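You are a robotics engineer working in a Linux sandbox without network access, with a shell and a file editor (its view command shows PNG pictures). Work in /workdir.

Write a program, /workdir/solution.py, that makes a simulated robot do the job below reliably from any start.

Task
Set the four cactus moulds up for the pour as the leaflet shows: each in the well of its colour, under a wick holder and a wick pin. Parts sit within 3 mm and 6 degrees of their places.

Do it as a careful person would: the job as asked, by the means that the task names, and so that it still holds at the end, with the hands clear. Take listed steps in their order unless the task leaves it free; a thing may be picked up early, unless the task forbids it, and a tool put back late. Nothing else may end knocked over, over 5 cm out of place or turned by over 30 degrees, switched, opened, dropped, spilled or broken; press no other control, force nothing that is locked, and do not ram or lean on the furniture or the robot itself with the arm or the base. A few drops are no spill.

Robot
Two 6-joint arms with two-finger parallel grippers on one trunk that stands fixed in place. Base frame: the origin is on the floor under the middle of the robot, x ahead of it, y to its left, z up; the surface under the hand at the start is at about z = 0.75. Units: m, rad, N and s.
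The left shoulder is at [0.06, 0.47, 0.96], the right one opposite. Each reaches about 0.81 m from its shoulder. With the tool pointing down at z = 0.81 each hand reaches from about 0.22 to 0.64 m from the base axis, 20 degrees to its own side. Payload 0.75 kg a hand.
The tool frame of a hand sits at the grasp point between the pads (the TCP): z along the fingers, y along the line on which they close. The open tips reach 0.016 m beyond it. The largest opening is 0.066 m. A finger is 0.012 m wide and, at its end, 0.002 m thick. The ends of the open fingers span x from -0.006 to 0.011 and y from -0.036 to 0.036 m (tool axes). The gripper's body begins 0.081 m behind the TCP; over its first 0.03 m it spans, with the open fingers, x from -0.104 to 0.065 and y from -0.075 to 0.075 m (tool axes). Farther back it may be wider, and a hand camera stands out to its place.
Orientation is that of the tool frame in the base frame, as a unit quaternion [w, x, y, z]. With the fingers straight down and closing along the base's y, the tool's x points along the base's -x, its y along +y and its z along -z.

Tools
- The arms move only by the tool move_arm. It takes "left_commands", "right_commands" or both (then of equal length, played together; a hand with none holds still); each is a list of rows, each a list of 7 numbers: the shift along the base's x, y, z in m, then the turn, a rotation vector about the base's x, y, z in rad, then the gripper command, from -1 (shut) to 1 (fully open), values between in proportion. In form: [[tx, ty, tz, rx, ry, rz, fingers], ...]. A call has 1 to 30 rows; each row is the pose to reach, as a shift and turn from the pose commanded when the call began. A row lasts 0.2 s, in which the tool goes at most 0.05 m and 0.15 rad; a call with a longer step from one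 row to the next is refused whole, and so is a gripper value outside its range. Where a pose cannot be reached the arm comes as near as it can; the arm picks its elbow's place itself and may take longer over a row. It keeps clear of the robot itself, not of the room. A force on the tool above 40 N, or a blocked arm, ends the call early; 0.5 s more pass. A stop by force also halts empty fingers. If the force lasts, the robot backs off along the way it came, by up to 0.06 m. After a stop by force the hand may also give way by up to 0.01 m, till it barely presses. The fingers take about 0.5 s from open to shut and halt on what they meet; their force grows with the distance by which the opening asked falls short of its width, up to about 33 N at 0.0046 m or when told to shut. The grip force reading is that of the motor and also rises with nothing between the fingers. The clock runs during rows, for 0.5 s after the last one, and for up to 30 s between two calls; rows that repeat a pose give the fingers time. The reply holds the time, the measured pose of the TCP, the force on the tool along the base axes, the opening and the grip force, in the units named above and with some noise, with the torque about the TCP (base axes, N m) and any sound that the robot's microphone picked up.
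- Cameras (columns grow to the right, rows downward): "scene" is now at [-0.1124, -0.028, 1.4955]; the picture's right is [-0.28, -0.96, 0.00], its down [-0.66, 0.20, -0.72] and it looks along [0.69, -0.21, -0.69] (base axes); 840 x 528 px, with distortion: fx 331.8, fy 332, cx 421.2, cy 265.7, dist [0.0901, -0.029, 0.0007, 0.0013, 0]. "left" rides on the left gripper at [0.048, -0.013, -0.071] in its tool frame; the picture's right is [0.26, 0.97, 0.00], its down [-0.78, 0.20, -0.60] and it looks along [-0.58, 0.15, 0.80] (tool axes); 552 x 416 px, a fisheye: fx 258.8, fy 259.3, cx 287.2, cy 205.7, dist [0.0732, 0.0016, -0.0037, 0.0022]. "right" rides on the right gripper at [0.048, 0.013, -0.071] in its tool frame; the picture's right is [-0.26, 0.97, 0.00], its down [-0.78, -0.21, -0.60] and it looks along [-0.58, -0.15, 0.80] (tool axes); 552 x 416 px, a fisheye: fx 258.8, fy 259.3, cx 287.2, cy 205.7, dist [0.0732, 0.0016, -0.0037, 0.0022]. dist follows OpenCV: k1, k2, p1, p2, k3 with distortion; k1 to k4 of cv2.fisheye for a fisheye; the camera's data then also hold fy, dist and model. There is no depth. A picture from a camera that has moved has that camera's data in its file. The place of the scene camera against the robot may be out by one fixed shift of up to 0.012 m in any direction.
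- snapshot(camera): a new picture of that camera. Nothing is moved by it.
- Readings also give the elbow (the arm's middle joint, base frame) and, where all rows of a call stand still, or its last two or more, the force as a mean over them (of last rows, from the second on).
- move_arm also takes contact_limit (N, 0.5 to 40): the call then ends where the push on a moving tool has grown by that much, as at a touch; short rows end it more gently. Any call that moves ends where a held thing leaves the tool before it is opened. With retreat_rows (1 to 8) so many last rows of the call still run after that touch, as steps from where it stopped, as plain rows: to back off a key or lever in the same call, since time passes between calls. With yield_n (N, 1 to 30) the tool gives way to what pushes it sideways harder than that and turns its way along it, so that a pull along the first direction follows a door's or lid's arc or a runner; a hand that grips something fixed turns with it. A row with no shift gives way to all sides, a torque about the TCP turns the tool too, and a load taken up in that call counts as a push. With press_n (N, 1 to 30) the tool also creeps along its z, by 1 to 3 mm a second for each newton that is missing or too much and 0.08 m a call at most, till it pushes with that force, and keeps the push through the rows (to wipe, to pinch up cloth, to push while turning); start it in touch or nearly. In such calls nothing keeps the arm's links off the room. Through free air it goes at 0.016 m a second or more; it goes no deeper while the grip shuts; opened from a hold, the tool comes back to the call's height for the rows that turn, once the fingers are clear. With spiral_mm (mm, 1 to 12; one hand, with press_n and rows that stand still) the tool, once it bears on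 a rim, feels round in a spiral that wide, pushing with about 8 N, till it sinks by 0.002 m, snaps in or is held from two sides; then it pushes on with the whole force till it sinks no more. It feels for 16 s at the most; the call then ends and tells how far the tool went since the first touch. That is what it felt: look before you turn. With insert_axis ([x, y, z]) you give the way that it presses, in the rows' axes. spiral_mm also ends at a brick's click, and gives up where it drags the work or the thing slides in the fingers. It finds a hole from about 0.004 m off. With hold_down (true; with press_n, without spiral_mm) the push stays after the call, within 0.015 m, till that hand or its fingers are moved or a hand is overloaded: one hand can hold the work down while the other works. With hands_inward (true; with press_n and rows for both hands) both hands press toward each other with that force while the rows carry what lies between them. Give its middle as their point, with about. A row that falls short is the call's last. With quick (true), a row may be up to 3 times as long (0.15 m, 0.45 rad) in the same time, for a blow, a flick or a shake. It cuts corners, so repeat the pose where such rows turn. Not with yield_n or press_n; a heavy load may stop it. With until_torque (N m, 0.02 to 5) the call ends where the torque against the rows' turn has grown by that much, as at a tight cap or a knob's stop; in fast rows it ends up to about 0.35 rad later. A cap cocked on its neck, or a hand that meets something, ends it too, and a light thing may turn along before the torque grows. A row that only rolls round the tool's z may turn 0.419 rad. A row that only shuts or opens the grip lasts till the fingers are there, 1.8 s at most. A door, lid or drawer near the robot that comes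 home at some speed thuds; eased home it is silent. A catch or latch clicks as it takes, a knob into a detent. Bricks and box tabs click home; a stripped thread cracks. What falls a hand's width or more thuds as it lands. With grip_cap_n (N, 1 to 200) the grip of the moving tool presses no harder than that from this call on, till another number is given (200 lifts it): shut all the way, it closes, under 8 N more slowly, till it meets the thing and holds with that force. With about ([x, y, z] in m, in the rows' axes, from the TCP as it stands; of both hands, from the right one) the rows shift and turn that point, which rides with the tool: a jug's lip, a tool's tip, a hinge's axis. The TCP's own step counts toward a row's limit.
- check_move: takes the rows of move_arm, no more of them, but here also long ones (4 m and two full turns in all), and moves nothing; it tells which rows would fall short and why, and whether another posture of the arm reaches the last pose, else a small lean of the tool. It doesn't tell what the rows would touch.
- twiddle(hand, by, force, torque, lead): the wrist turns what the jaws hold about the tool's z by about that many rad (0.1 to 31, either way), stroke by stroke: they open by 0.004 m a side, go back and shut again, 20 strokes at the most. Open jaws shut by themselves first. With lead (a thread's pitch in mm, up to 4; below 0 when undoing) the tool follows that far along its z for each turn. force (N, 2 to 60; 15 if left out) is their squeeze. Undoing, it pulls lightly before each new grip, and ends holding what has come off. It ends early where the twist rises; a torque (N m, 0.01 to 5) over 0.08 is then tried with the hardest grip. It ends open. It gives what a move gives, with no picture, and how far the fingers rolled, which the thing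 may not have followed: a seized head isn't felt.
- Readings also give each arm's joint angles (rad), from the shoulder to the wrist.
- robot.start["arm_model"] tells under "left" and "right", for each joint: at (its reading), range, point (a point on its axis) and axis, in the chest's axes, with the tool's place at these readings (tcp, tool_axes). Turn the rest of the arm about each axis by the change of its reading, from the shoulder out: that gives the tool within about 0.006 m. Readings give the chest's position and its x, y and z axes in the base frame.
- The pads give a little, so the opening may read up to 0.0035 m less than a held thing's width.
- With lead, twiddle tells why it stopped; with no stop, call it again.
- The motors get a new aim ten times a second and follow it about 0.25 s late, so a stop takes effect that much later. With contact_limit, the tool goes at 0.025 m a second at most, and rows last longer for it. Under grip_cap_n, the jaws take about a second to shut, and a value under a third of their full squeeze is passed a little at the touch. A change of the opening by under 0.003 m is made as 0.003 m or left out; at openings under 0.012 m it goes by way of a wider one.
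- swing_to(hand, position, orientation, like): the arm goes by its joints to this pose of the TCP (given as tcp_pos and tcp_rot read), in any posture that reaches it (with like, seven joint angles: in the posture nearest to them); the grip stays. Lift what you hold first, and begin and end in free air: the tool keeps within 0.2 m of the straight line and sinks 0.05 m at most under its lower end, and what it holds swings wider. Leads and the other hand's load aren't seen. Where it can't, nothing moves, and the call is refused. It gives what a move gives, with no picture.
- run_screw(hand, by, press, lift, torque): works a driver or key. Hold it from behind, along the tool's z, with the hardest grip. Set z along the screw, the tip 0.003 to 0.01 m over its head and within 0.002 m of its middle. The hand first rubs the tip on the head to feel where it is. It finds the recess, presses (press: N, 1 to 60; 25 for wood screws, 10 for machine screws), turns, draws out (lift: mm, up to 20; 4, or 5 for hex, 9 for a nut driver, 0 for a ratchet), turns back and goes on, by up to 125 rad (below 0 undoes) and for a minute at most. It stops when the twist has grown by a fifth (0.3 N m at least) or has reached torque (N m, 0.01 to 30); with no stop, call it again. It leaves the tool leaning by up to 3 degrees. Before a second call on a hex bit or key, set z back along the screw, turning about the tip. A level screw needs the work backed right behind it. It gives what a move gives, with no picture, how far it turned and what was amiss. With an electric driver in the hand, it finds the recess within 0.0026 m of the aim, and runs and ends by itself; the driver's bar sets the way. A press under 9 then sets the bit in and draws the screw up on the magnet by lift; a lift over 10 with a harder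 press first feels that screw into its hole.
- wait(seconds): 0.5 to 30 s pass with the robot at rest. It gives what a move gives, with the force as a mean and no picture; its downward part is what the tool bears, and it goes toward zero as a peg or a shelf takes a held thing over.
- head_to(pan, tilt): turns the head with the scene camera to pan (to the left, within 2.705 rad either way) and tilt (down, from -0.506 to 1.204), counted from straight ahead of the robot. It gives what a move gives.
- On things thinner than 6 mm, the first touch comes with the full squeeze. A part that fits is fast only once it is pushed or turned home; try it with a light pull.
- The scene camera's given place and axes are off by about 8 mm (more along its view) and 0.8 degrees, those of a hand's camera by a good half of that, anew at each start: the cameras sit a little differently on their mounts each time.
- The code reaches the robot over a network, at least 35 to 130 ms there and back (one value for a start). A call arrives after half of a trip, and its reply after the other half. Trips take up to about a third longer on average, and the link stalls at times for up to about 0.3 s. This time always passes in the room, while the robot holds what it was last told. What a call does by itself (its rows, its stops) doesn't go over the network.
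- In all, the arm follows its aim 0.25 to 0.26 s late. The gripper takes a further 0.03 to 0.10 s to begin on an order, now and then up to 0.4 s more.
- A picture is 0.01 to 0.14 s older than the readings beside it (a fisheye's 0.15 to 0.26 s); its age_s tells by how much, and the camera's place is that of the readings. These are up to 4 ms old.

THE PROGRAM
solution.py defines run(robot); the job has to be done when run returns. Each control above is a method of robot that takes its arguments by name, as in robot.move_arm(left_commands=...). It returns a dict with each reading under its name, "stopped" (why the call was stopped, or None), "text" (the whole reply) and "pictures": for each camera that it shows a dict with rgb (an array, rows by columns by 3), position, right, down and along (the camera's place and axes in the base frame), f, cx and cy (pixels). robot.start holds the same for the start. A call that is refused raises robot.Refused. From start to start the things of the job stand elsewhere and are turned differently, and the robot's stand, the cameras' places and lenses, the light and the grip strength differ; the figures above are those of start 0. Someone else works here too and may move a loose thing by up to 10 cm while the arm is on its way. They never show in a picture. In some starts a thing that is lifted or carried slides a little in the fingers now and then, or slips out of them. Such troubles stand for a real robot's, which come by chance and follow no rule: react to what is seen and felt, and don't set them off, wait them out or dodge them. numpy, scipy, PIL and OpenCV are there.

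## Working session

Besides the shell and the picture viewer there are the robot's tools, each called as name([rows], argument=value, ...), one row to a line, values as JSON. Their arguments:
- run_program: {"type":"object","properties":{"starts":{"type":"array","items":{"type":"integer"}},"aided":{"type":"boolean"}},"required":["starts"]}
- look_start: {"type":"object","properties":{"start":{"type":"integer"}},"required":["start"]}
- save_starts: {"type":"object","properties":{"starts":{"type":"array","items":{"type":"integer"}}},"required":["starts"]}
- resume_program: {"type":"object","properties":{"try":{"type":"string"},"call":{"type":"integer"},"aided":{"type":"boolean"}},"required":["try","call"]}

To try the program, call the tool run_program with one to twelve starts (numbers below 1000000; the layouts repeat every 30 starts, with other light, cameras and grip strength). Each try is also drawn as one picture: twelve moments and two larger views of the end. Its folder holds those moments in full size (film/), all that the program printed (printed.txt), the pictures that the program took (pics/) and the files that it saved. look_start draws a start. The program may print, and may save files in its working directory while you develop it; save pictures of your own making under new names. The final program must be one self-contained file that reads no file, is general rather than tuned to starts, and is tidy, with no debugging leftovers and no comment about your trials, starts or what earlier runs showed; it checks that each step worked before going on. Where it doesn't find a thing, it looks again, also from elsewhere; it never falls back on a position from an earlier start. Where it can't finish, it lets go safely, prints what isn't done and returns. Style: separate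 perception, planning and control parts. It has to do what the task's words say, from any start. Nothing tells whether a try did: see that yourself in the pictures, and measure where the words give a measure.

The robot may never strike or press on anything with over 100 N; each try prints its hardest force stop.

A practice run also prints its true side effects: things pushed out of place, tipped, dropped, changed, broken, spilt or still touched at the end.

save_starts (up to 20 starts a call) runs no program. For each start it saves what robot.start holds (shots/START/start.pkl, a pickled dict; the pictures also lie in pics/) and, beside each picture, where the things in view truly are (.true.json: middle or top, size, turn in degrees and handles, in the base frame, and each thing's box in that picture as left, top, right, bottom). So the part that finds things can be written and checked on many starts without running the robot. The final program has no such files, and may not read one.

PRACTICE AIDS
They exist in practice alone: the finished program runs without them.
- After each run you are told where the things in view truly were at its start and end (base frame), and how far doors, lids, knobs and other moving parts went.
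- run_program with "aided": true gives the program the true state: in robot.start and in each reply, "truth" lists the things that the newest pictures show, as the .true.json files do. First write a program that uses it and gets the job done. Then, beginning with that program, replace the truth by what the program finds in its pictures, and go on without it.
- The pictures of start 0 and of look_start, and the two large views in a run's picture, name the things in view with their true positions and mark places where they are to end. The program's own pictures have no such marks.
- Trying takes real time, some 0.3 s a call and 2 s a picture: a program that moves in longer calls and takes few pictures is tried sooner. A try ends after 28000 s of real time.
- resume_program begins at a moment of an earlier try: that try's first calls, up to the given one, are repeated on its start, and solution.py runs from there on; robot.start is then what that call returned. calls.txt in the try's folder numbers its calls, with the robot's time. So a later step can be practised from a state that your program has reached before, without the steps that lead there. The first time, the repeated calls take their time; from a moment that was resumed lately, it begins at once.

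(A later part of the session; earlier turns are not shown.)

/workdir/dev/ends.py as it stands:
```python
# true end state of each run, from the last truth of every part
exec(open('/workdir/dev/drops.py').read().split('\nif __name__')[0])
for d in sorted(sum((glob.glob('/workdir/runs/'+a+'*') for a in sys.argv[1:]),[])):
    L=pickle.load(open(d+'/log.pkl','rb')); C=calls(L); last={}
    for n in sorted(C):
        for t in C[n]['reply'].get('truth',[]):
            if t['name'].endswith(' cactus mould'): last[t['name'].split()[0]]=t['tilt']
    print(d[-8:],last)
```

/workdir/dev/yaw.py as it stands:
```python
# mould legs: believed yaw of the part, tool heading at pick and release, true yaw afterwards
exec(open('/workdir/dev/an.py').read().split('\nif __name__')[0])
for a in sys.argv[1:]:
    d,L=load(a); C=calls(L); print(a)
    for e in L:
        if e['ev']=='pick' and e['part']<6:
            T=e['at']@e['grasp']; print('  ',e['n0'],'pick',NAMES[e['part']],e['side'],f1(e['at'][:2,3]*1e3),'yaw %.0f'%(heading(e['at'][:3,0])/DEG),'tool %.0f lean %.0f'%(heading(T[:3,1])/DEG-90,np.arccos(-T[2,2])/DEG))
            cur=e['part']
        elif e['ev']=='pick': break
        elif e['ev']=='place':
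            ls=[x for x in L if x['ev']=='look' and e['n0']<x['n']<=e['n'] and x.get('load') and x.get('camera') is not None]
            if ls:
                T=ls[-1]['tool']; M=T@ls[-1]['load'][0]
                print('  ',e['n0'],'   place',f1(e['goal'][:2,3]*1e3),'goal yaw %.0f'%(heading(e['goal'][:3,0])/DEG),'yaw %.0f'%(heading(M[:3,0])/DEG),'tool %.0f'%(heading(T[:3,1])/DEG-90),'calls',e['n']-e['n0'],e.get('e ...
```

run_program(starts=[604,625,627,606,614,622,610,617,602,601,628,600], aided=true)

```text
start 604: the program ran to its end; ended at 648 s after 422 calls; force stops 0; side effects: none; picture: runs/034_start604/film.png
truly, at the start (base frame, m): pink cactus mould middle [0.515, 0.085, 0.779], turned -90.0 degrees; three-hole wick holder middle [0.515, -0.43, 0.773], turned -90.0 degrees; wick pin middle [0.385, -0.39, 0.792], turned -90.0 degrees; blue cactus mould middle [0.415, 0.085, 0.779], turned -90.0 degrees; three-hole wick holder middle [0.515, -0.47, 0.773], turned -90.0 degrees; wick pin middle [0.385, -0.44, 0.792], turned -90.0 degrees; yellow cactus mould middle [0.515, -0.003, 0.779], turned -90.0 degrees; three-hole wick holder middle [0.515, -0.51, 0.773], turned -90.0 degrees; wick pin middle [0.385, -0.49, 0.792], turned -90.0 degrees; purple cactus mould middle [0.415, -0.003, 0.779], turned -90.0 degrees; three-hole wick holder middle [0.515, -0.55, 0.773], turned -90.0 degrees; wick pin middle [0.385, -0.54, 0.792], turned -90.0 degrees; cactus mould board middle [0.455, -0.22, 0.778], turned -90.0 degrees; mould stand middle [0.515, -0.22, 0.789], turned -90.0 degrees; brown mailer box middle [0.652, 0.2, 0.763], turned -88.0 degrees; round candle glass middle [0.66, 0.06, 0.773], turned -90.0 degrees
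truly, at the end (base frame, m): pink cactus mould middle [0.515, -0.099, 0.787], turned -90.0 degrees; three-hole wick holder middle [0.514, -0.1, 0.81], turned -90.0 degrees; wick pin middle [0.514, -0.1, 0.799], turned -88.0 degrees; blue cactus mould middle [0.515, -0.18, 0.787], turned -90.0 degrees; three-hole wick holder middle [0.515, -0.181, 0.81], turned -90.0 degrees; wick pin middle [0.515, -0.181, 0.799], turned -88.0 degrees; yellow cactus mould middle [0.515, -0.26, 0.787], turned -90.0 degrees; three-hole wick holder middle [0.515, -0.261, 0.81], turned -90.0 degrees; wick pin middle [0.514, -0.261, 0.799], turned -87.0 degrees; purple cactus mould middle [0.514, -0.34, 0.787], turned -90.0 degrees; three-hole wick holder middle [0.514, -0.34, 0.81], turned -90.0 degrees; wick pin middle [0.514, -0.34, 0.799], turned -92.0 degrees; cactus mould board middle [0.455, -0.22, 0.778], turned -90.0 degrees; mould stand middle [0.515, -0.22, 0.789], turned -90.0 degrees
truly, parts that move: kitchen scale tare button slides from 0 (shut) to 2 (open) mm: -0 at the start, -0 to -0 on the way, -0 at the end; tool case lid turns from 0 (shut) to 100 (open) degrees: -0 at the start, -0 to -0 on the way, -0 at the end
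calls 422 cpu 36 mishaps 0

start 625: the program ran to its end; ended at 680 s after 434 calls; force stops 0; side effects: none; picture: runs/034_start625/film.png
truly, at the start (base frame, m): pink cactus mould middle [0.515, 0.085, 0.779], turned -90.0 degrees; three-hole wick holder middle [0.515, -0.43, 0.773], turned -90.0 degrees; wick pin middle [0.385, -0.39, 0.792], turned -90.0 degrees; blue cactus mould middle [0.415, 0.085, 0.779], turned -90.0 degrees; three-hole wick holder middle [0.515, -0.47, 0.773], turned -90.0 degrees; wick pin middle [0.385, -0.44, 0.792], turned -90.0 degrees; yellow cactus mould middle [0.515, -0.003, 0.779], turned -90.0 degrees; three-hole wick holder middle [0.515, -0.51, 0.773], turned -90.0 degrees; wick pin middle [0.385, -0.49, 0.792], turned -90.0 degrees; purple cactus mould middle [0.415, -0.003, 0.779], turned -90.0 degrees; three-hole wick holder middle [0.515, -0.55, 0.773], turned -90.0 degrees; wick pin middle [0.385, -0.54, 0.792], turned -90.0 degrees; cactus mould board middle [0.455, -0.22, 0.778], turned -90.0 degrees; mould stand middle [0.515, -0.22, 0.789], turned -90.0 degrees; seven-cup succulent mould middle [0.661, -0.263, 0.836], turned -80.0 degrees; kitchen scale tare button middle [0.639, -0.13, 0.769], slid to -0.0 (shut 0.0, open 0.002)
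truly, at the end (base frame, m): pink cactus mould middle [0.515, -0.1, 0.787], turned -90.0 degrees; three-hole wick holder middle [0.514, -0.1, 0.81], turned -90.0 degrees; wick pin middle [0.514, -0.1, 0.799], turned -88.0 degrees; blue cactus mould middle [0.514, -0.181, 0.787], turned -90.0 degrees; three-hole wick holder middle [0.514, -0.181, 0.81], turned -90.0 degrees; wick pin middle [0.514, -0.181, 0.799], turned -75.0 degrees; yellow cactus mould middle [0.515, -0.261, 0.787], turned -90.0 degrees; three-hole wick holder middle [0.514, -0.26, 0.81], turned -90.0 degrees; wick pin middle [0.514, -0.26, 0.799], turned -93.0 degrees; purple cactus mould middle [0.514, -0.341, 0.787], turned -90.0 degrees; three-hole wick holder middle [0.514, -0.341, 0.81], turned -90.0 degrees; wick pin middle [0.513, -0.34, 0.799], turned -89.0 degrees; cactus mould board middle [0.454, -0.22, 0.778], turned -90.0 degrees; mould stand middle [0.514, -0.22, 0.789], turned -90.0 degrees
truly, parts that move: kitchen scale tare button slides from 0 (shut) to 2 (open) mm: -0 at the start, -0 to -0 on the way, -0 at the end; tool case lid turns from 0 (shut) to 100 (open) degrees: -0 at the start, -0 to -0 on the way, -0 at the end
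calls 434 cpu 36 mishaps 0

start 627: the program ran to its end; ended at 857 s after 540 calls; force stops 0; side effects: none; picture: runs/034_start627/film.png
truly, at the start (base frame, m): pink cactus mould middle [0.465, 0.135, 0.779], turned -90.0 degrees; three-hole wick holder middle [0.465, -0.38, 0.773], turned -90.0 degrees; wick pin middle [0.335, -0.34, 0.792], turned -90.0 degrees; blue cactus mould middle [0.365, 0.135, 0.779], turned -90.0 degrees; three-hole wick holder middle [0.465, -0.42, 0.773], turned -90.0 degrees; wick pin middle [0.335, -0.39, 0.792], turned -90.0 degrees; yellow cactus mould middle [0.465, 0.047, 0.779], turned -90.0 degrees; three-hole wick holder middle [0.465, -0.46, 0.773], turned -90.0 degrees; wick pin middle [0.335, -0.44, 0.792], turned -90.0 degrees; purple cactus mould middle [0.365, 0.047, 0.779], turned -90.0 degrees; three-hole wick holder middle [0.465, -0.5, 0.773], turned -90.0 degrees; wick pin middle [0.335, -0.49, 0.792], turned -90.0 degrees; cactus mould board middle [0.405, -0.17, 0.778], turned -90.0 degrees; mould stand middle [0.465, -0.17, 0.789], turned -90.0 degrees; brown mailer box middle [0.602, 0.25, 0.763], turned -88.0 degrees; round candle glass middle [0.61, 0.11, 0.773], turned -90.0 degrees
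truly, at the end (base frame, m): pink cactus mould middle [0.465, -0.05, 0.787], turned -90.0 degrees; three-hole wick holder middle [0.465, -0.051, 0.81], turned -90.0 degrees; wick pin middle [0.465, -0.05, 0.799], turned -89.0 degrees; blue cactus mould middle [0.464, -0.13, 0.787], turned -90.0 degrees; three-hole wick holder middle [0.465, -0.13, 0.81], turned -90.0 degrees; wick pin middle [0.464, -0.13, 0.799], turned 64.0 degrees; yellow cactus mould middle [0.466, -0.21, 0.787], turned -90.0 degrees; three-hole wick holder middle [0.464, -0.21, 0.81], turned -90.0 degrees; wick pin middle [0.465, -0.21, 0.799], turned -89.0 degrees; purple cactus mould middle [0.465, -0.29, 0.787], turned -90.0 degrees; three-hole wick holder middle [0.465, -0.291, 0.81], turned -90.0 degrees; wick pin middle [0.465, -0.291, 0.799], turned -108.0 degrees; cactus mould board middle [0.405, -0.17, 0.778], turned -90.0 degrees; small flower mould middle [0.585, -0.683, 0.756], turned -65.0 degrees; flat daisy mould middle [0.623, -0.611, 0.755], turned -77.0 degrees; ink pad middle [0.65, 0.395, 0.758], turned -90.0 degrees
truly, parts that move: kitchen scale tare button slides from 0 (shut) to 2 (open) mm: -0 at the start, -0 to -0 on the way, -0 at the end; tool case lid turns from 0 (shut) to 100 (open) degrees: -0 at the start, -0 to -0 on the way, -0 at the end
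398 advance: right arm stopped: stopped in row 9 (right hand): hel
429 advance: right arm stopped: stopped in row 5 (right hand): hel
calls 540 cpu 49 mishaps 2

start 606: the program ran to its end; ended at 739 s after 468 calls; force stops 0; side effects: none; picture: runs/034_start606/film.png
truly, at the start (base frame, m): pink cactus mould middle [0.515, 0.185, 0.779], turned -90.0 degrees; three-hole wick holder middle [0.515, -0.33, 0.773], turned -90.0 degrees; wick pin middle [0.385, -0.29, 0.792], turned -90.0 degrees; blue cactus mould middle [0.415, 0.185, 0.779], turned -90.0 degrees; three-hole wick holder middle [0.515, -0.37, 0.773], turned -90.0 degrees; wick pin middle [0.385, -0.34, 0.792], turned -90.0 degrees; yellow cactus mould middle [0.515, 0.097, 0.779], turned -90.0 degrees; three-hole wick holder middle [0.515, -0.41, 0.773], turned -90.0 degrees; wick pin middle [0.385, -0.39, 0.792], turned -90.0 degrees; purple cactus mould middle [0.415, 0.097, 0.779], turned -90.0 degrees; three-hole wick holder middle [0.515, -0.45, 0.773], turned -90.0 degrees; wick pin middle [0.385, -0.44, 0.792], turned -90.0 degrees; cactus mould board middle [0.455, -0.12, 0.778], turned -90.0 degrees; mould stand middle [0.515, -0.12, 0.789], turned -90.0 degrees; seven-cup succulent mould middle [0.661, -0.163, 0.836], turned -80.0 degrees; kitchen scale tare button middle [0.639, -0.03, 0.769], slid to -0.0 (shut 0.0, open 0.002)
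truly, at the end (base frame, m): pink cactus mould middle [0.515, 0.0, 0.787], turned -90.0 degrees; three-hole wick holder middle [0.515, -0.001, 0.81], turned 90.0 degrees; wick pin middle [0.514, -0.001, 0.799], turned -91.0 degrees; blue cactus mould middle [0.516, -0.08, 0.787], turned -90.0 degrees; three-hole wick holder middle [0.515, -0.081, 0.81], turned -90.0 degrees; wick pin middle [0.515, -0.081, 0.799], turned -91.0 degrees; yellow cactus mould middle [0.515, -0.16, 0.787], turned -90.0 degrees; three-hole wick holder middle [0.515, -0.16, 0.81], turned -90.0 degrees; wick pin middle [0.515, -0.16, 0.799], turned -93.0 degrees; purple cactus mould middle [0.515, -0.241, 0.787], turned -90.0 degrees; three-hole wick holder middle [0.515, -0.241, 0.81], turned -90.0 degrees; wick pin middle [0.514, -0.241, 0.799], turned -88.0 degrees; small flower mould middle [0.635, -0.633, 0.756], turned -65.0 degrees
truly, parts that move: kitchen scale tare button slides from 0 (shut) to 2 (open) mm: -0 at the start, -0 to -0 on the way, -0 at the end; tool case lid turns from 0 (shut) to 100 (open) degrees: -0 at the start, -0 to -0 on the way, -0 at the end
calls 468 cpu 39 mishaps 0

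start 614: the program ran to its end; ended at 902 s after 563 calls; force stops 0; side effects: none; picture: runs/034_start614/film.png
truly, at the start (base frame, m): pink cactus mould middle [0.515, 0.185, 0.779], turned -90.0 degrees; three-hole wick holder middle [0.515, -0.33, 0.773], turned -90.0 degrees; wick pin middle [0.385, -0.29, 0.792], turned -90.0 degrees; blue cactus mould middle [0.415, 0.185, 0.779], turned -90.0 degrees; three-hole wick holder middle [0.515, -0.37, 0.773], turned -90.0 degrees; wick pin middle [0.385, -0.34, 0.792], turned -90.0 degrees; yellow cactus mould middle [0.515, 0.097, 0.779], turned -90.0 degrees; three-hole wick holder middle [0.515, -0.41, 0.773], turned -90.0 degrees; wick pin middle [0.385, -0.39, 0.792], turned -90.0 degrees; purple cactus mould middle [0.415, 0.097, 0.779], turned -90.0 degrees; three-hole wick holder middle [0.515, -0.45, 0.773], turned -90.0 degrees; wick pin middle [0.385, -0.44, 0.792], turned -90.0 degrees; cactus mould board middle [0.455, -0.12, 0.778], turned -90.0 degrees; mould stand middle [0.515, -0.12, 0.789], turned -90.0 degrees
truly, at the end (base frame, m): pink cactus mould middle [0.515, 0.0, 0.787], turned -90.0 degrees; three-hole wick holder middle [0.514, 0.0, 0.81], turned -90.0 degrees; wick pin middle [0.514, 0.0, 0.799], turned -89.0 degrees; blue cactus mould middle [0.516, -0.08, 0.787], turned -91.0 degrees; three-hole wick holder middle [0.515, -0.08, 0.81], turned -90.0 degrees; wick pin middle [0.515, -0.08, 0.799], turned -94.0 degrees; yellow cactus mould middle [0.514, -0.16, 0.787], turned -89.0 degrees; three-hole wick holder middle [0.515, -0.16, 0.81], turned -90.0 degrees; wick pin middle [0.515, -0.16, 0.799], turned -85.0 degrees; purple cactus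 mould middle [0.514, -0.24, 0.787], turned -90.0 degrees; three-hole wick holder middle [0.515, -0.241, 0.81], turned -90.0 degrees; wick pin middle [0.514, -0.24, 0.799], turned -1.0 degrees; small flower mould middle [0.635, -0.633, 0.756], turned -65.0 degrees
truly, parts that move: kitchen scale tare button slides from 0 (shut) to 2 (open) mm: -0 at the start, -0 to -0 on the way, -0 at the end; tool case lid turns from 0 (shut) to 100 (open) degrees: -0 at the start, -0 to -0 on the way, -0 at the end
476 advance: right arm stopped: stopped in row 9 (right hand): hel
calls 563 cpu 46 mishaps 1

start 622: the program ran to its end; ended at 848 s after 519 calls; force stops 0; side effects: none; picture: runs/034_start622/film.png
truly, at the start (base frame, m): pink cactus mould middle [0.465, 0.285, 0.779], turned -90.0 degrees; three-hole wick holder middle [0.465, -0.23, 0.773], turned -90.0 degrees; wick pin middle [0.335, -0.19, 0.792], turned -90.0 degrees; blue cactus mould middle [0.365, 0.285, 0.779], turned -90.0 degrees; three-hole wick holder middle [0.465, -0.27, 0.773], turned -90.0 degrees; wick pin middle [0.335, -0.24, 0.792], turned -90.0 degrees; yellow cactus mould middle [0.465, 0.197, 0.779], turned -90.0 degrees; three-hole wick holder middle [0.465, -0.31, 0.773], turned -90.0 degrees; wick pin middle [0.335, -0.29, 0.792], turned -90.0 degrees; purple cactus mould middle [0.365, 0.197, 0.779], turned -90.0 degrees; three-hole wick holder middle [0.465, -0.35, 0.773], turned -90.0 degrees; wick pin middle [0.335, -0.34, 0.792], turned -90.0 degrees; cactus mould middle [0.587, -0.588, 0.769], turned -90.0 degrees; small flower mould middle [0.584, -0.533, 0.756], turned -65.0 degrees; heat dial middle [0.628, -0.634, 0.778], turned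 to 0.0 degrees (shut 0.0, open 252.0); steel cup hook middle [0.6, -0.667, 0.752], turned -90.0 degrees
truly, at the end (base frame, m): pink cactus mould middle [0.465, 0.099, 0.787], turned -91.0 degrees; three-hole wick holder middle [0.465, 0.099, 0.81], turned -90.0 degrees; wick pin middle [0.465, 0.099, 0.799], turned 58.0 degrees; blue cactus mould middle [0.465, 0.02, 0.787], turned -90.0 degrees; three-hole wick holder middle [0.465, 0.019, 0.81], turned -90.0 degrees; wick pin middle [0.465, 0.019, 0.799], turned -87.0 degrees; yellow cactus mould middle [0.465, -0.06, 0.787], turned -90.0 degrees; three-hole wick holder middle [0.465, -0.061, 0.81], turned -90.0 degrees; wick pin middle [0.464, -0.061, 0.799], turned -89.0 degrees; purple cactus mould middle [0.466, -0.14, 0.787], turned -90.0 degrees; three-hole wick holder middle [0.465, -0.14, 0.81], turned -90.0 degrees; wick pin middle [0.465, -0.14, 0.799], turned -88.0 degrees; cactus mould middle [0.587, -0.588, 0.769], turned -90.0 degrees; small flower mould middle [0.584, -0.533, 0.756], turned -65.0 degrees; brown mailer box middle [0.602, 0.4, 0.763], turned -88.0 degrees; flat daisy mould middle [0.623, -0.461, 0.755], turned -77.0 degrees
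truly, parts that move: heat dial turns from 0 (shut) to 252 (open) degrees: 0 at the start, 0 to 0 on the way, 0 at the end; kitchen scale tare button slides from 0 (shut) to 2 (open) mm: -0 at the start, -0 to -0 on the way, -0 at the end; tool case lid turns from 0 (shut) to 100 (open) degrees: -0 at the start, -0 to -0 on the way, -0 at the end
calls 519 cpu 44 mishaps 0

start 610: the program ran to its end; ended at 668 s after 430 calls; force stops 0; side effects: none; picture: runs/034_start610/film.png
truly, at the start (base frame, m): pink cactus mould middle [0.465, 0.185, 0.779], turned -90.0 degrees; three-hole wick holder middle [0.465, -0.33, 0.773], turned -90.0 degrees; wick pin middle [0.335, -0.29, 0.792], turned -90.0 degrees; blue cactus mould middle [0.365, 0.185, 0.779], turned -90.0 degrees; three-hole wick holder middle [0.465, -0.37, 0.773], turned -90.0 degrees; wick pin middle [0.335, -0.34, 0.792], turned -90.0 degrees; yellow cactus mould middle [0.465, 0.097, 0.779], turned -90.0 degrees; three-hole wick holder middle [0.465, -0.41, 0.773], turned -90.0 degrees; wick pin middle [0.335, -0.39, 0.792], turned -90.0 degrees; purple cactus mould middle [0.365, 0.097, 0.779], turned -90.0 degrees; three-hole wick holder middle [0.465, -0.45, 0.773], turned -90.0 degrees; wick pin middle [0.335, -0.44, 0.792], turned -90.0 degrees; cactus mould board middle [0.405, -0.12, 0.778], turned -90.0 degrees; mould stand middle [0.465, -0.12, 0.789], turned -90.0 degrees; seven-cup succulent mould middle [0.611, -0.163, 0.836], turned -80.0 degrees; kitchen scale tare button middle [0.589, -0.03, 0.769], slid to -0.0 (shut 0.0, open 0.002)
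truly, at the end (base frame, m): pink cactus mould middle [0.465, 0.0, 0.787], turned -90.0 degrees; three-hole wick holder middle [0.465, -0.001, 0.81], turned -90.0 degrees; wick pin middle [0.465, 0.0, 0.799], turned -88.0 degrees; blue cactus mould middle [0.464, -0.08, 0.787], turned -90.0 degrees; three-hole wick holder middle [0.465, -0.081, 0.81], turned -90.0 degrees; wick pin middle [0.465, -0.08, 0.799], turned -89.0 degrees; yellow cactus mould middle [0.466, -0.16, 0.787], turned -90.0 degrees; three-hole wick holder middle [0.465, -0.161, 0.81], turned -90.0 degrees; wick pin middle [0.465, -0.161, 0.799], turned -90.0 degrees; purple cactus mould middle [0.466, -0.24, 0.787], turned -90.0 degrees; three-hole wick holder middle [0.465, -0.241, 0.81], turned -90.0 degrees; wick pin middle [0.465, -0.24, 0.799], turned -93.0 degrees; small flower mould middle [0.585, -0.633, 0.756], turned -65.0 degrees; cactus mould middle [0.588, -0.688, 0.769], turned -90.0 degrees; flat daisy mould middle [0.623, -0.561, 0.755], turned -77.0 degrees; ink pad middle [0.65, 0.445, 0.758], turned -90.0 degrees
truly, parts that move: kitchen scale tare button slides from 0 (shut) to 2 (open) mm: -0 at the start, -0 to -0 on the way, -0 at the end; tool case lid turns from 0 (shut) to 100 (open) degrees: -0 at the start, -0 to -0 on the way, -0 at the end
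calls 430 cpu 36 mishaps 0

start 617: the program ran to its end; ended at 692 s after 431 calls; force stops 0; side effects: none; picture: runs/034_start617/film.png
truly, at the start (base frame, m): pink cactus mould middle [0.465, 0.085, 0.779], turned -90.0 degrees; three-hole wick holder middle [0.465, -0.43, 0.773], turned -90.0 degrees; wick pin middle [0.335, -0.39, 0.792], turned -90.0 degrees; blue cactus mould middle [0.365, 0.085, 0.779], turned -90.0 degrees; three-hole wick holder middle [0.465, -0.47, 0.773], turned -90.0 degrees; wick pin middle [0.335, -0.44, 0.792], turned -90.0 degrees; yellow cactus mould middle [0.465, -0.003, 0.779], turned -90.0 degrees; three-hole wick holder middle [0.465, -0.51, 0.773], turned -90.0 degrees; wick pin middle [0.335, -0.49, 0.792], turned -90.0 degrees; purple cactus mould middle [0.365, -0.003, 0.779], turned -90.0 degrees; three-hole wick holder middle [0.465, -0.55, 0.773], turned -90.0 degrees; wick pin middle [0.335, -0.54, 0.792], turned -90.0 degrees; cactus mould board middle [0.405, -0.22, 0.778], turned -90.0 degrees; mould stand middle [0.465, -0.22, 0.789], turned -90.0 degrees; seven-cup succulent mould middle [0.611, -0.263, 0.836], turned -80.0 degrees; kitchen scale tare button middle [0.589, -0.13, 0.769], slid to -0.0 (shut 0.0, open 0.002)
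truly, at the end (base frame, m): pink cactus mould middle [0.464, -0.1, 0.787], turned -90.0 degrees; three-hole wick holder middle [0.464, -0.101, 0.81], turned -90.0 degrees; wick pin middle [0.464, -0.101, 0.799], turned -92.0 degrees; blue cactus mould middle [0.463, -0.18, 0.787], turned -135.0 degrees; three-hole wick holder middle [0.464, -0.181, 0.81], turned -90.0 degrees; wick pin middle [0.464, -0.18, 0.799], turned -90.0 degrees; yellow cactus mould middle [0.464, -0.261, 0.787], turned -90.0 degrees; three-hole wick holder middle [0.464, -0.261, 0.81], turned -90.0 degrees; wick pin middle [0.464, -0.261, 0.799], turned -88.0 degrees; purple cactus mould middle [0.464, -0.341, 0.787], turned -90.0 degrees; three-hole wick holder middle [0.463, -0.34, 0.81], turned -90.0 degrees; wick pin middle [0.464, -0.34, 0.799], turned -91.0 degrees; cactus mould board middle [0.405, -0.22, 0.778], turned -90.0 degrees; mould stand middle [0.464, -0.22, 0.789], turned -90.0 degrees; pink heart mould middle [0.634, -0.441, 0.756], turned -87.0 degrees; flat daisy mould middle [0.623, -0.661, 0.755], turned -77.0 degrees
truly, parts that move: kitchen scale tare button slides from 0 (shut) to 2 (open) mm: -0 at the start, -0 to -0 on the way, -0 at the end; tool case lid turns from 0 (shut) to 100 (open) degrees: -0 at the start, -0 to -0 on the way, -0 at the end
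calls 431 cpu 36 mishaps 0

start 602: the program ran to its end; ended at 670 s after 422 calls; force stops 0; side effects: none; picture: runs/034_start602/film.png
truly, at the start (base frame, m): pink cactus mould middle [0.415, 0.285, 0.779], turned -90.0 degrees; three-hole wick holder middle [0.415, -0.23, 0.773], turned -90.0 degrees; wick pin middle [0.285, -0.19, 0.792], turned -90.0 degrees; blue cactus mould middle [0.315, 0.285, 0.779], turned -90.0 degrees; three-hole wick holder middle [0.415, -0.27, 0.773], turned -90.0 degrees; wick pin middle [0.285, -0.24, 0.792], turned -90.0 degrees; yellow cactus mould middle [0.415, 0.197, 0.779], turned -90.0 degrees; three-hole wick holder middle [0.415, -0.31, 0.773], turned -90.0 degrees; wick pin middle [0.285, -0.29, 0.792], turned -90.0 degrees; purple cactus mould middle [0.315, 0.197, 0.779], turned -90.0 degrees; three-hole wick holder middle [0.415, -0.35, 0.773], turned -90.0 degrees; wick pin middle [0.285, -0.34, 0.792], turned -90.0 degrees; cactus mould middle [0.538, -0.588, 0.769], turned -90.0 degrees; small flower mould middle [0.535, -0.533, 0.756], turned -65.0 degrees; heat dial middle [0.578, -0.634, 0.778], turned to 0.0 degrees (shut 0.0, open 252.0); long gold spoon middle [0.652, -0.639, 0.864], turned -131.0 degrees
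truly, at the end (base frame, m): pink cactus mould middle [0.414, 0.1, 0.787], turned -90.0 degrees; three-hole wick holder middle [0.415, 0.099, 0.81], turned -90.0 degrees; wick pin middle [0.415, 0.1, 0.799], turned 34.0 degrees; blue cactus mould middle [0.415, 0.021, 0.787], turned -90.0 degrees; three-hole wick holder middle [0.415, 0.019, 0.81], turned -90.0 degrees; wick pin middle [0.414, 0.019, 0.799], turned -87.0 degrees; yellow cactus mould middle [0.414, -0.06, 0.787], turned -90.0 degrees; three-hole wick holder middle [0.415, -0.061, 0.81], turned -90.0 degrees; wick pin middle [0.414, -0.061, 0.799], turned -89.0 degrees; purple cactus mould middle [0.415, -0.141, 0.787], turned -90.0 degrees; three-hole wick holder middle [0.415, -0.14, 0.81], turned -90.0 degrees; wick pin middle [0.415, -0.141, 0.799], turned -94.0 degrees; cactus mould middle [0.538, -0.588, 0.769], turned -90.0 degrees; small flower mould middle [0.535, -0.533, 0.756], turned -65.0 degrees; brown mailer box middle [0.552, 0.4, 0.763], turned -88.0 degrees; flat daisy mould middle [0.573, -0.461, 0.755], turned -77.0 degrees
truly, parts that move: heat dial turns from 0 (shut) to 252 (open) degrees: 0 at the start, 0 to 0 on the way, 0 at the end; kitchen scale tare button slides from 0 (shut) to 2 (open) mm: -0 at the start, -0 to -0 on the way, -0 at the end; tool case lid turns from 0 (shut) to 100 (open) degrees: -0 at the start, -0 to -0 on the way, -0 at the end
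calls 422 cpu 39 mishaps 0

start 601: the program ran to its end; ended at 774 s after 480 calls; force stops 0; side effects: none; picture: runs/034_start601/film.png
truly, at the start (base frame, m): pink cactus mould middle [0.465, 0.235, 0.779], turned -90.0 degrees; three-hole wick holder middle [0.465, -0.28, 0.773], turned -90.0 degrees; wick pin middle [0.335, -0.24, 0.792], turned -90.0 degrees; blue cactus mould middle [0.365, 0.235, 0.779], turned -90.0 degrees; three-hole wick holder middle [0.465, -0.32, 0.773], turned -90.0 degrees; wick pin middle [0.335, -0.29, 0.792], turned -90.0 degrees; yellow cactus mould middle [0.465, 0.147, 0.779], turned -90.0 degrees; three-hole wick holder middle [0.465, -0.36, 0.773], turned -90.0 degrees; wick pin middle [0.335, -0.34, 0.792], turned -90.0 degrees; purple cactus mould middle [0.365, 0.147, 0.779], turned -90.0 degrees; three-hole wick holder middle [0.465, -0.4, 0.773], turned -90.0 degrees; wick pin middle [0.335, -0.39, 0.792], turned -90.0 degrees; cactus mould board middle [0.405, -0.07, 0.778], turned -90.0 degrees; mould stand middle [0.465, -0.07, 0.789], turned -90.0 degrees; brown mailer box middle [0.602, 0.35, 0.763], turned -88.0 degrees; seven-cup succulent mould middle [0.611, -0.113, 0.836], turned -80.0 degrees
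truly, at the end (base frame, m): pink cactus mould middle [0.465, 0.05, 0.787], turned -90.0 degrees; three-hole wick holder middle [0.464, 0.05, 0.81], turned 90.0 degrees; wick pin middle [0.465, 0.049, 0.799], turned -87.0 degrees; blue cactus mould middle [0.466, -0.03, 0.787], turned -90.0 degrees; three-hole wick holder middle [0.465, -0.03, 0.81], turned -90.0 degrees; wick pin middle [0.465, -0.03, 0.799], turned -86.0 degrees; yellow cactus mould middle [0.466, -0.11, 0.787], turned -90.0 degrees; three-hole wick holder middle [0.464, -0.11, 0.81], turned -90.0 degrees; wick pin middle [0.464, -0.11, 0.799], turned -94.0 degrees; purple cactus mould middle [0.465, -0.191, 0.787], turned -90.0 degrees; three-hole wick holder middle [0.465, -0.19, 0.81], turned -90.0 degrees; wick pin middle [0.465, -0.19, 0.799], turned -91.0 degrees; small flower mould middle [0.584, -0.583, 0.756], turned -65.0 degrees; cactus mould middle [0.587, -0.638, 0.769], turned -90.0 degrees; flat daisy mould middle [0.623, -0.511, 0.755], turned -77.0 degrees; ink pad middle [0.65, 0.495, 0.758], turned -90.0 degrees
truly, parts that move: kitchen scale tare button slides from 0 (shut) to 2 (open) mm: -0 at the start, -0 to -0 on the way, -0 at the end; tool case lid turns from 0 (shut) to 100 (open) degrees: -0 at the start, -0 to -0 on the way, -0 at the end
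133 advance: left arm stopped: stopped in row 10 (left hand): held
calls 480 cpu 43 mishaps 1

start 628: the program ran to its end; ended at 838 s after 522 calls; force stops 0; side effects: none; picture: runs/034_start628/film.png
truly, at the start (base frame, m): pink cactus mould middle [0.415, 0.135, 0.779], turned -90.0 degrees; three-hole wick holder middle [0.415, -0.38, 0.773], turned -90.0 degrees; wick pin middle [0.285, -0.34, 0.792], turned -90.0 degrees; blue cactus mould middle [0.315, 0.135, 0.779], turned -90.0 degrees; three-hole wick holder middle [0.415, -0.42, 0.773], turned -90.0 degrees; wick pin middle [0.285, -0.39, 0.792], turned -90.0 degrees; yellow cactus mould middle [0.415, 0.047, 0.779], turned -90.0 degrees; three-hole wick holder middle [0.415, -0.46, 0.773], turned -90.0 degrees; wick pin middle [0.285, -0.44, 0.792], turned -90.0 degrees; purple cactus mould middle [0.315, 0.047, 0.779], turned -90.0 degrees; three-hole wick holder middle [0.415, -0.5, 0.773], turned -90.0 degrees; wick pin middle [0.285, -0.49, 0.792], turned -90.0 degrees; mould stand middle [0.415, -0.17, 0.789], turned -90.0 degrees; cactus mould board middle [0.355, -0.17, 0.778], turned -90.0 degrees; seven-cup succulent mould middle [0.561, -0.213, 0.836], turned -80.0 degrees; kitchen scale tare button middle [0.539, -0.08, 0.769], slid to -0.0 (shut 0.0, open 0.002)
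truly, at the end (base frame, m): pink cactus mould middle [0.416, -0.05, 0.787], turned -90.0 degrees; three-hole wick holder middle [0.415, -0.05, 0.81], turned -90.0 degrees; wick pin middle [0.415, -0.051, 0.799], turned -88.0 degrees; blue cactus mould middle [0.416, -0.13, 0.787], turned -89.0 degrees; three-hole wick holder middle [0.416, -0.13, 0.81], turned -90.0 degrees; wick pin middle [0.415, -0.13, 0.799], turned -89.0 degrees; yellow cactus mould middle [0.415, -0.21, 0.787], turned -90.0 degrees; three-hole wick holder middle [0.415, -0.21, 0.81], turned -90.0 degrees; wick pin middle [0.414, -0.21, 0.799], turned -90.0 degrees; purple cactus mould middle [0.415, -0.291, 0.787], turned -90.0 degrees; three-hole wick holder middle [0.415, -0.29, 0.81], turned -90.0 degrees; wick pin middle [0.415, -0.29, 0.799], turned -91.0 degrees; small flower mould middle [0.535, -0.683, 0.756], turned -65.0 degrees; flat daisy mould middle [0.573, -0.611, 0.755], turned -77.0 degrees; ink pad middle [0.6, 0.395, 0.758], turned -90.0 degrees; cactus mould middle [0.538, -0.738, 0.769], turned -90.0 degrees
truly, parts that move: kitchen scale tare button slides from 0 (shut) to 2 (open) mm: -0 at the start, -0 to -0 on the way, -0 at the end; tool case lid turns from 0 (shut) to 100 (open) degrees: -0 at the start, -0 to -0 on the way, -0 at the end
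50 advance: a part isn't where it was
224 advance: part has come to sit too badly in fingers
calls 522 cpu 41 mishaps 2

start 600: the program ran to its end; ended at 679 s after 437 calls; force stops 0; side effects: none; picture: runs/034_start600/film.png
truly, at the start (base frame, m): pink cactus mould middle [0.415, 0.235, 0.779], turned -90.0 degrees; three-hole wick holder middle [0.415, -0.28, 0.773], turned -90.0 degrees; wick pin middle [0.285, -0.24, 0.792], turned -90.0 degrees; blue cactus mould middle [0.315, 0.235, 0.779], turned -90.0 degrees; three-hole wick holder middle [0.415, -0.32, 0.773], turned -90.0 degrees; wick pin middle [0.285, -0.29, 0.792], turned -90.0 degrees; yellow cactus mould middle [0.415, 0.147, 0.779], turned -90.0 degrees; three-hole wick holder middle [0.415, -0.36, 0.773], turned -90.0 degrees; wick pin middle [0.285, -0.34, 0.792], turned -90.0 degrees; purple cactus mould middle [0.315, 0.147, 0.779], turned -90.0 degrees; three-hole wick holder middle [0.415, -0.4, 0.773], turned -90.0 degrees; wick pin middle [0.285, -0.39, 0.792], turned -90.0 degrees; mould stand middle [0.415, -0.07, 0.789], turned -90.0 degrees; cactus mould board middle [0.355, -0.07, 0.778], turned -90.0 degrees; seven-cup succulent mould middle [0.561, -0.113, 0.836], turned -80.0 degrees; kitchen scale tare button middle [0.539, 0.02, 0.769], slid to -0.0 (shut 0.0, open 0.002)
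truly, at the end (base frame, m): pink cactus mould middle [0.415, 0.05, 0.787], turned -90.0 degrees; three-hole wick holder middle [0.415, 0.049, 0.81], turned -90.0 degrees; wick pin middle [0.415, 0.049, 0.799], turned -82.0 degrees; blue cactus mould middle [0.415, -0.03, 0.787], turned -90.0 degrees; three-hole wick holder middle [0.415, -0.03, 0.81], turned -90.0 degrees; wick pin middle [0.414, -0.03, 0.799], turned -91.0 degrees; yellow cactus mould middle [0.415, -0.111, 0.787], turned -89.0 degrees; three-hole wick holder middle [0.414, -0.11, 0.81], turned -90.0 degrees; wick pin middle [0.414, -0.111, 0.799], turned -90.0 degrees; purple cactus mould middle [0.415, -0.19, 0.787], turned -90.0 degrees; three-hole wick holder middle [0.415, -0.191, 0.81], turned -90.0 degrees; wick pin middle [0.415, -0.19, 0.799], turned -90.0 degrees; small flower mould middle [0.534, -0.583, 0.756], turned -65.0 degrees; cactus mould middle [0.537, -0.638, 0.769], turned -90.0 degrees; flat daisy mould middle [0.573, -0.511, 0.755], turned -77.0 degrees; ink pad middle [0.6, 0.495, 0.758], turned -90.0 degrees
truly, parts that move: kitchen scale tare button slides from 0 (shut) to 2 (open) mm: -0 at the start, -0 to -0 on the way, -0 at the end; tool case lid turns from 0 (shut) to 100 (open) degrees: -0 at the start, -0 to -0 on the way, -0 at the end
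calls 437 cpu 38 mishaps 0
```

```bash
cd /workdir; ls; ls runs | tail -20; wc -l src/*; export OMP_NUM_THREADS=1; python3 dev/ends.py 034; python3 dev/t11.py 034
```

```text
dev
pics
runs
shots
solution.py
src
start0
v
032_start509
032_start510
032_start511
032_start512
033_start544
033_start550
033_start565
033_start567
034_start600
034_start601
034_start602
034_start604
034_start606
034_start610
034_start614
034_start617
034_start622
034_start625
034_start627
034_start628
   105 src/00_geometry.py
   321 src/10_shapes.py
   327 src/20_fitting.py
   459 src/30_locating.py
   169 src/35_eyes.py
    66 src/40_kinematics.py
   228 src/45_planning.py
   158 src/50_control.py
   377 src/60_job.py
  2210 total
start600 {'pink': 0, 'blue': 0, 'yellow': 0, 'purple': 0}
start601 {'pink': 0, 'blue': 0, 'yellow': 0, 'purple': 0}
start602 {'pink': 0, 'blue': 0, 'yellow': 0, 'purple': 0}
start604 {'pink': 0, 'blue': 0, 'yellow': 0, 'purple': 0}
start606 {'pink': 0, 'blue': 0, 'yellow': 0, 'purple': 0}
start610 {'pink': 0, 'blue': 0, 'yellow': 0, 'purple': 0}
start614 {'pink': 0, 'blue': 0, 'yellow': 0, 'purple': 0}
start617 {'pink': 0, 'blue': 0, 'yellow': 0, 'purple': 0}
start622 {'pink': 0, 'blue': 0, 'yellow': 0, 'purple': 0}
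start625 {'pink': 0, 'blue': 0, 'yellow': 0, 'purple': 0}
start627 {'pink': 0, 'blue': 0, 'yellow': 0, 'purple': 0}
start628 {'pink': 0, 'blue': 0, 'yellow': 0, 'purple': 0}
53 caught 5
ok before [-0.05  0.01  8.47] [0.53 0.45 0.78] E [0.03 0.01 0.24] [0.44 0.36 0.4 ] after [-0.03 -0.03  1.  ] [0.55 0.47 0.65] E [0.07 0.16 0.15]
bad before [ 0.62 -0.05  9.78] [0.55 0.38 0.24] E [0.02 0.02 0.18] [0.29 0.21 0.53] after [ 1.02 -0.11  4.62] [1.15 0.29 1.99] E [-0.15  0.04 -0.02]
[614.0 1.0 44.4 7.4 0.6 -0.4 10.1 -0.2 0.3 0.1 0.7 -0.7 1.8 -0.3 0.2 -0.3 4.9 -4.8 45.7]
[617.0 1.0 20.8 22.4 -0.4 0.2 9.4 0.5 -0.2 -0.6 -1.1 0.2 3.9 0.2 0.3 -0.4 10.2 10.1 46.9]
[627.0 1.0 45.9 7.0 0.7 0.5 9.9 -0.1 -0.2 0.9 1.9 0.1 4.8 -0.6 -0.1 0.4 11.5 -11.4 46.1]
[628.0 1.0 44.9 7.7 1.0 -0.5 9.7 0.2 0.3 0.7 2.0 -0.0 4.6 -0.5 -0.1 0.2 11.4 -11.3 45.7]
[628.0 0.0 -45.0 16.4 1.2 -0.1 10.0 -0.3 -0.0 -0.0 1.6 -0.1 8.0 0.4 -0.1 -0.1 3.3 -3.3 45.7]
```

```bash
cd /workdir; export OMP_NUM_THREADS=1; python3 dev/yaw.py 034_start617; cat runs/034_start617/printed.txt | head -60
```

```text
034_start617
   11 pick Mpu right [372.4 -10.0] yaw -1 tool 44 lean 8
   26    place [465.5 -349.1] goal yaw -1 yaw -1 tool 43 calls 29 
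   55 pick Mye right [472.6 -11.9] yaw -1 tool 44 lean 16
   72    place [467.7 -268.8] goal yaw -1 yaw -1 tool 44 calls 21 
   93 pick Mbl right [373.7 78.0] yaw -1 tool 22 lean 22
   114    place [469.4 -188.7] goal yaw -1 yaw -46 tool -26 calls 28 
   142 pick Mpi left [474.3 76.3] yaw -1 tool -46 lean 8
   156    place [331.8 -24.5] goal yaw 0 yaw 0 tool -45 calls 9 
   165 pick Mpi right [332.1 -25.5] yaw 0 tool 45 lean 8
   179    place [469.9 -108.2] goal yaw -1 yaw -1 tool 44 calls 15 
calls 431 cpu 36 mishaps 0
```

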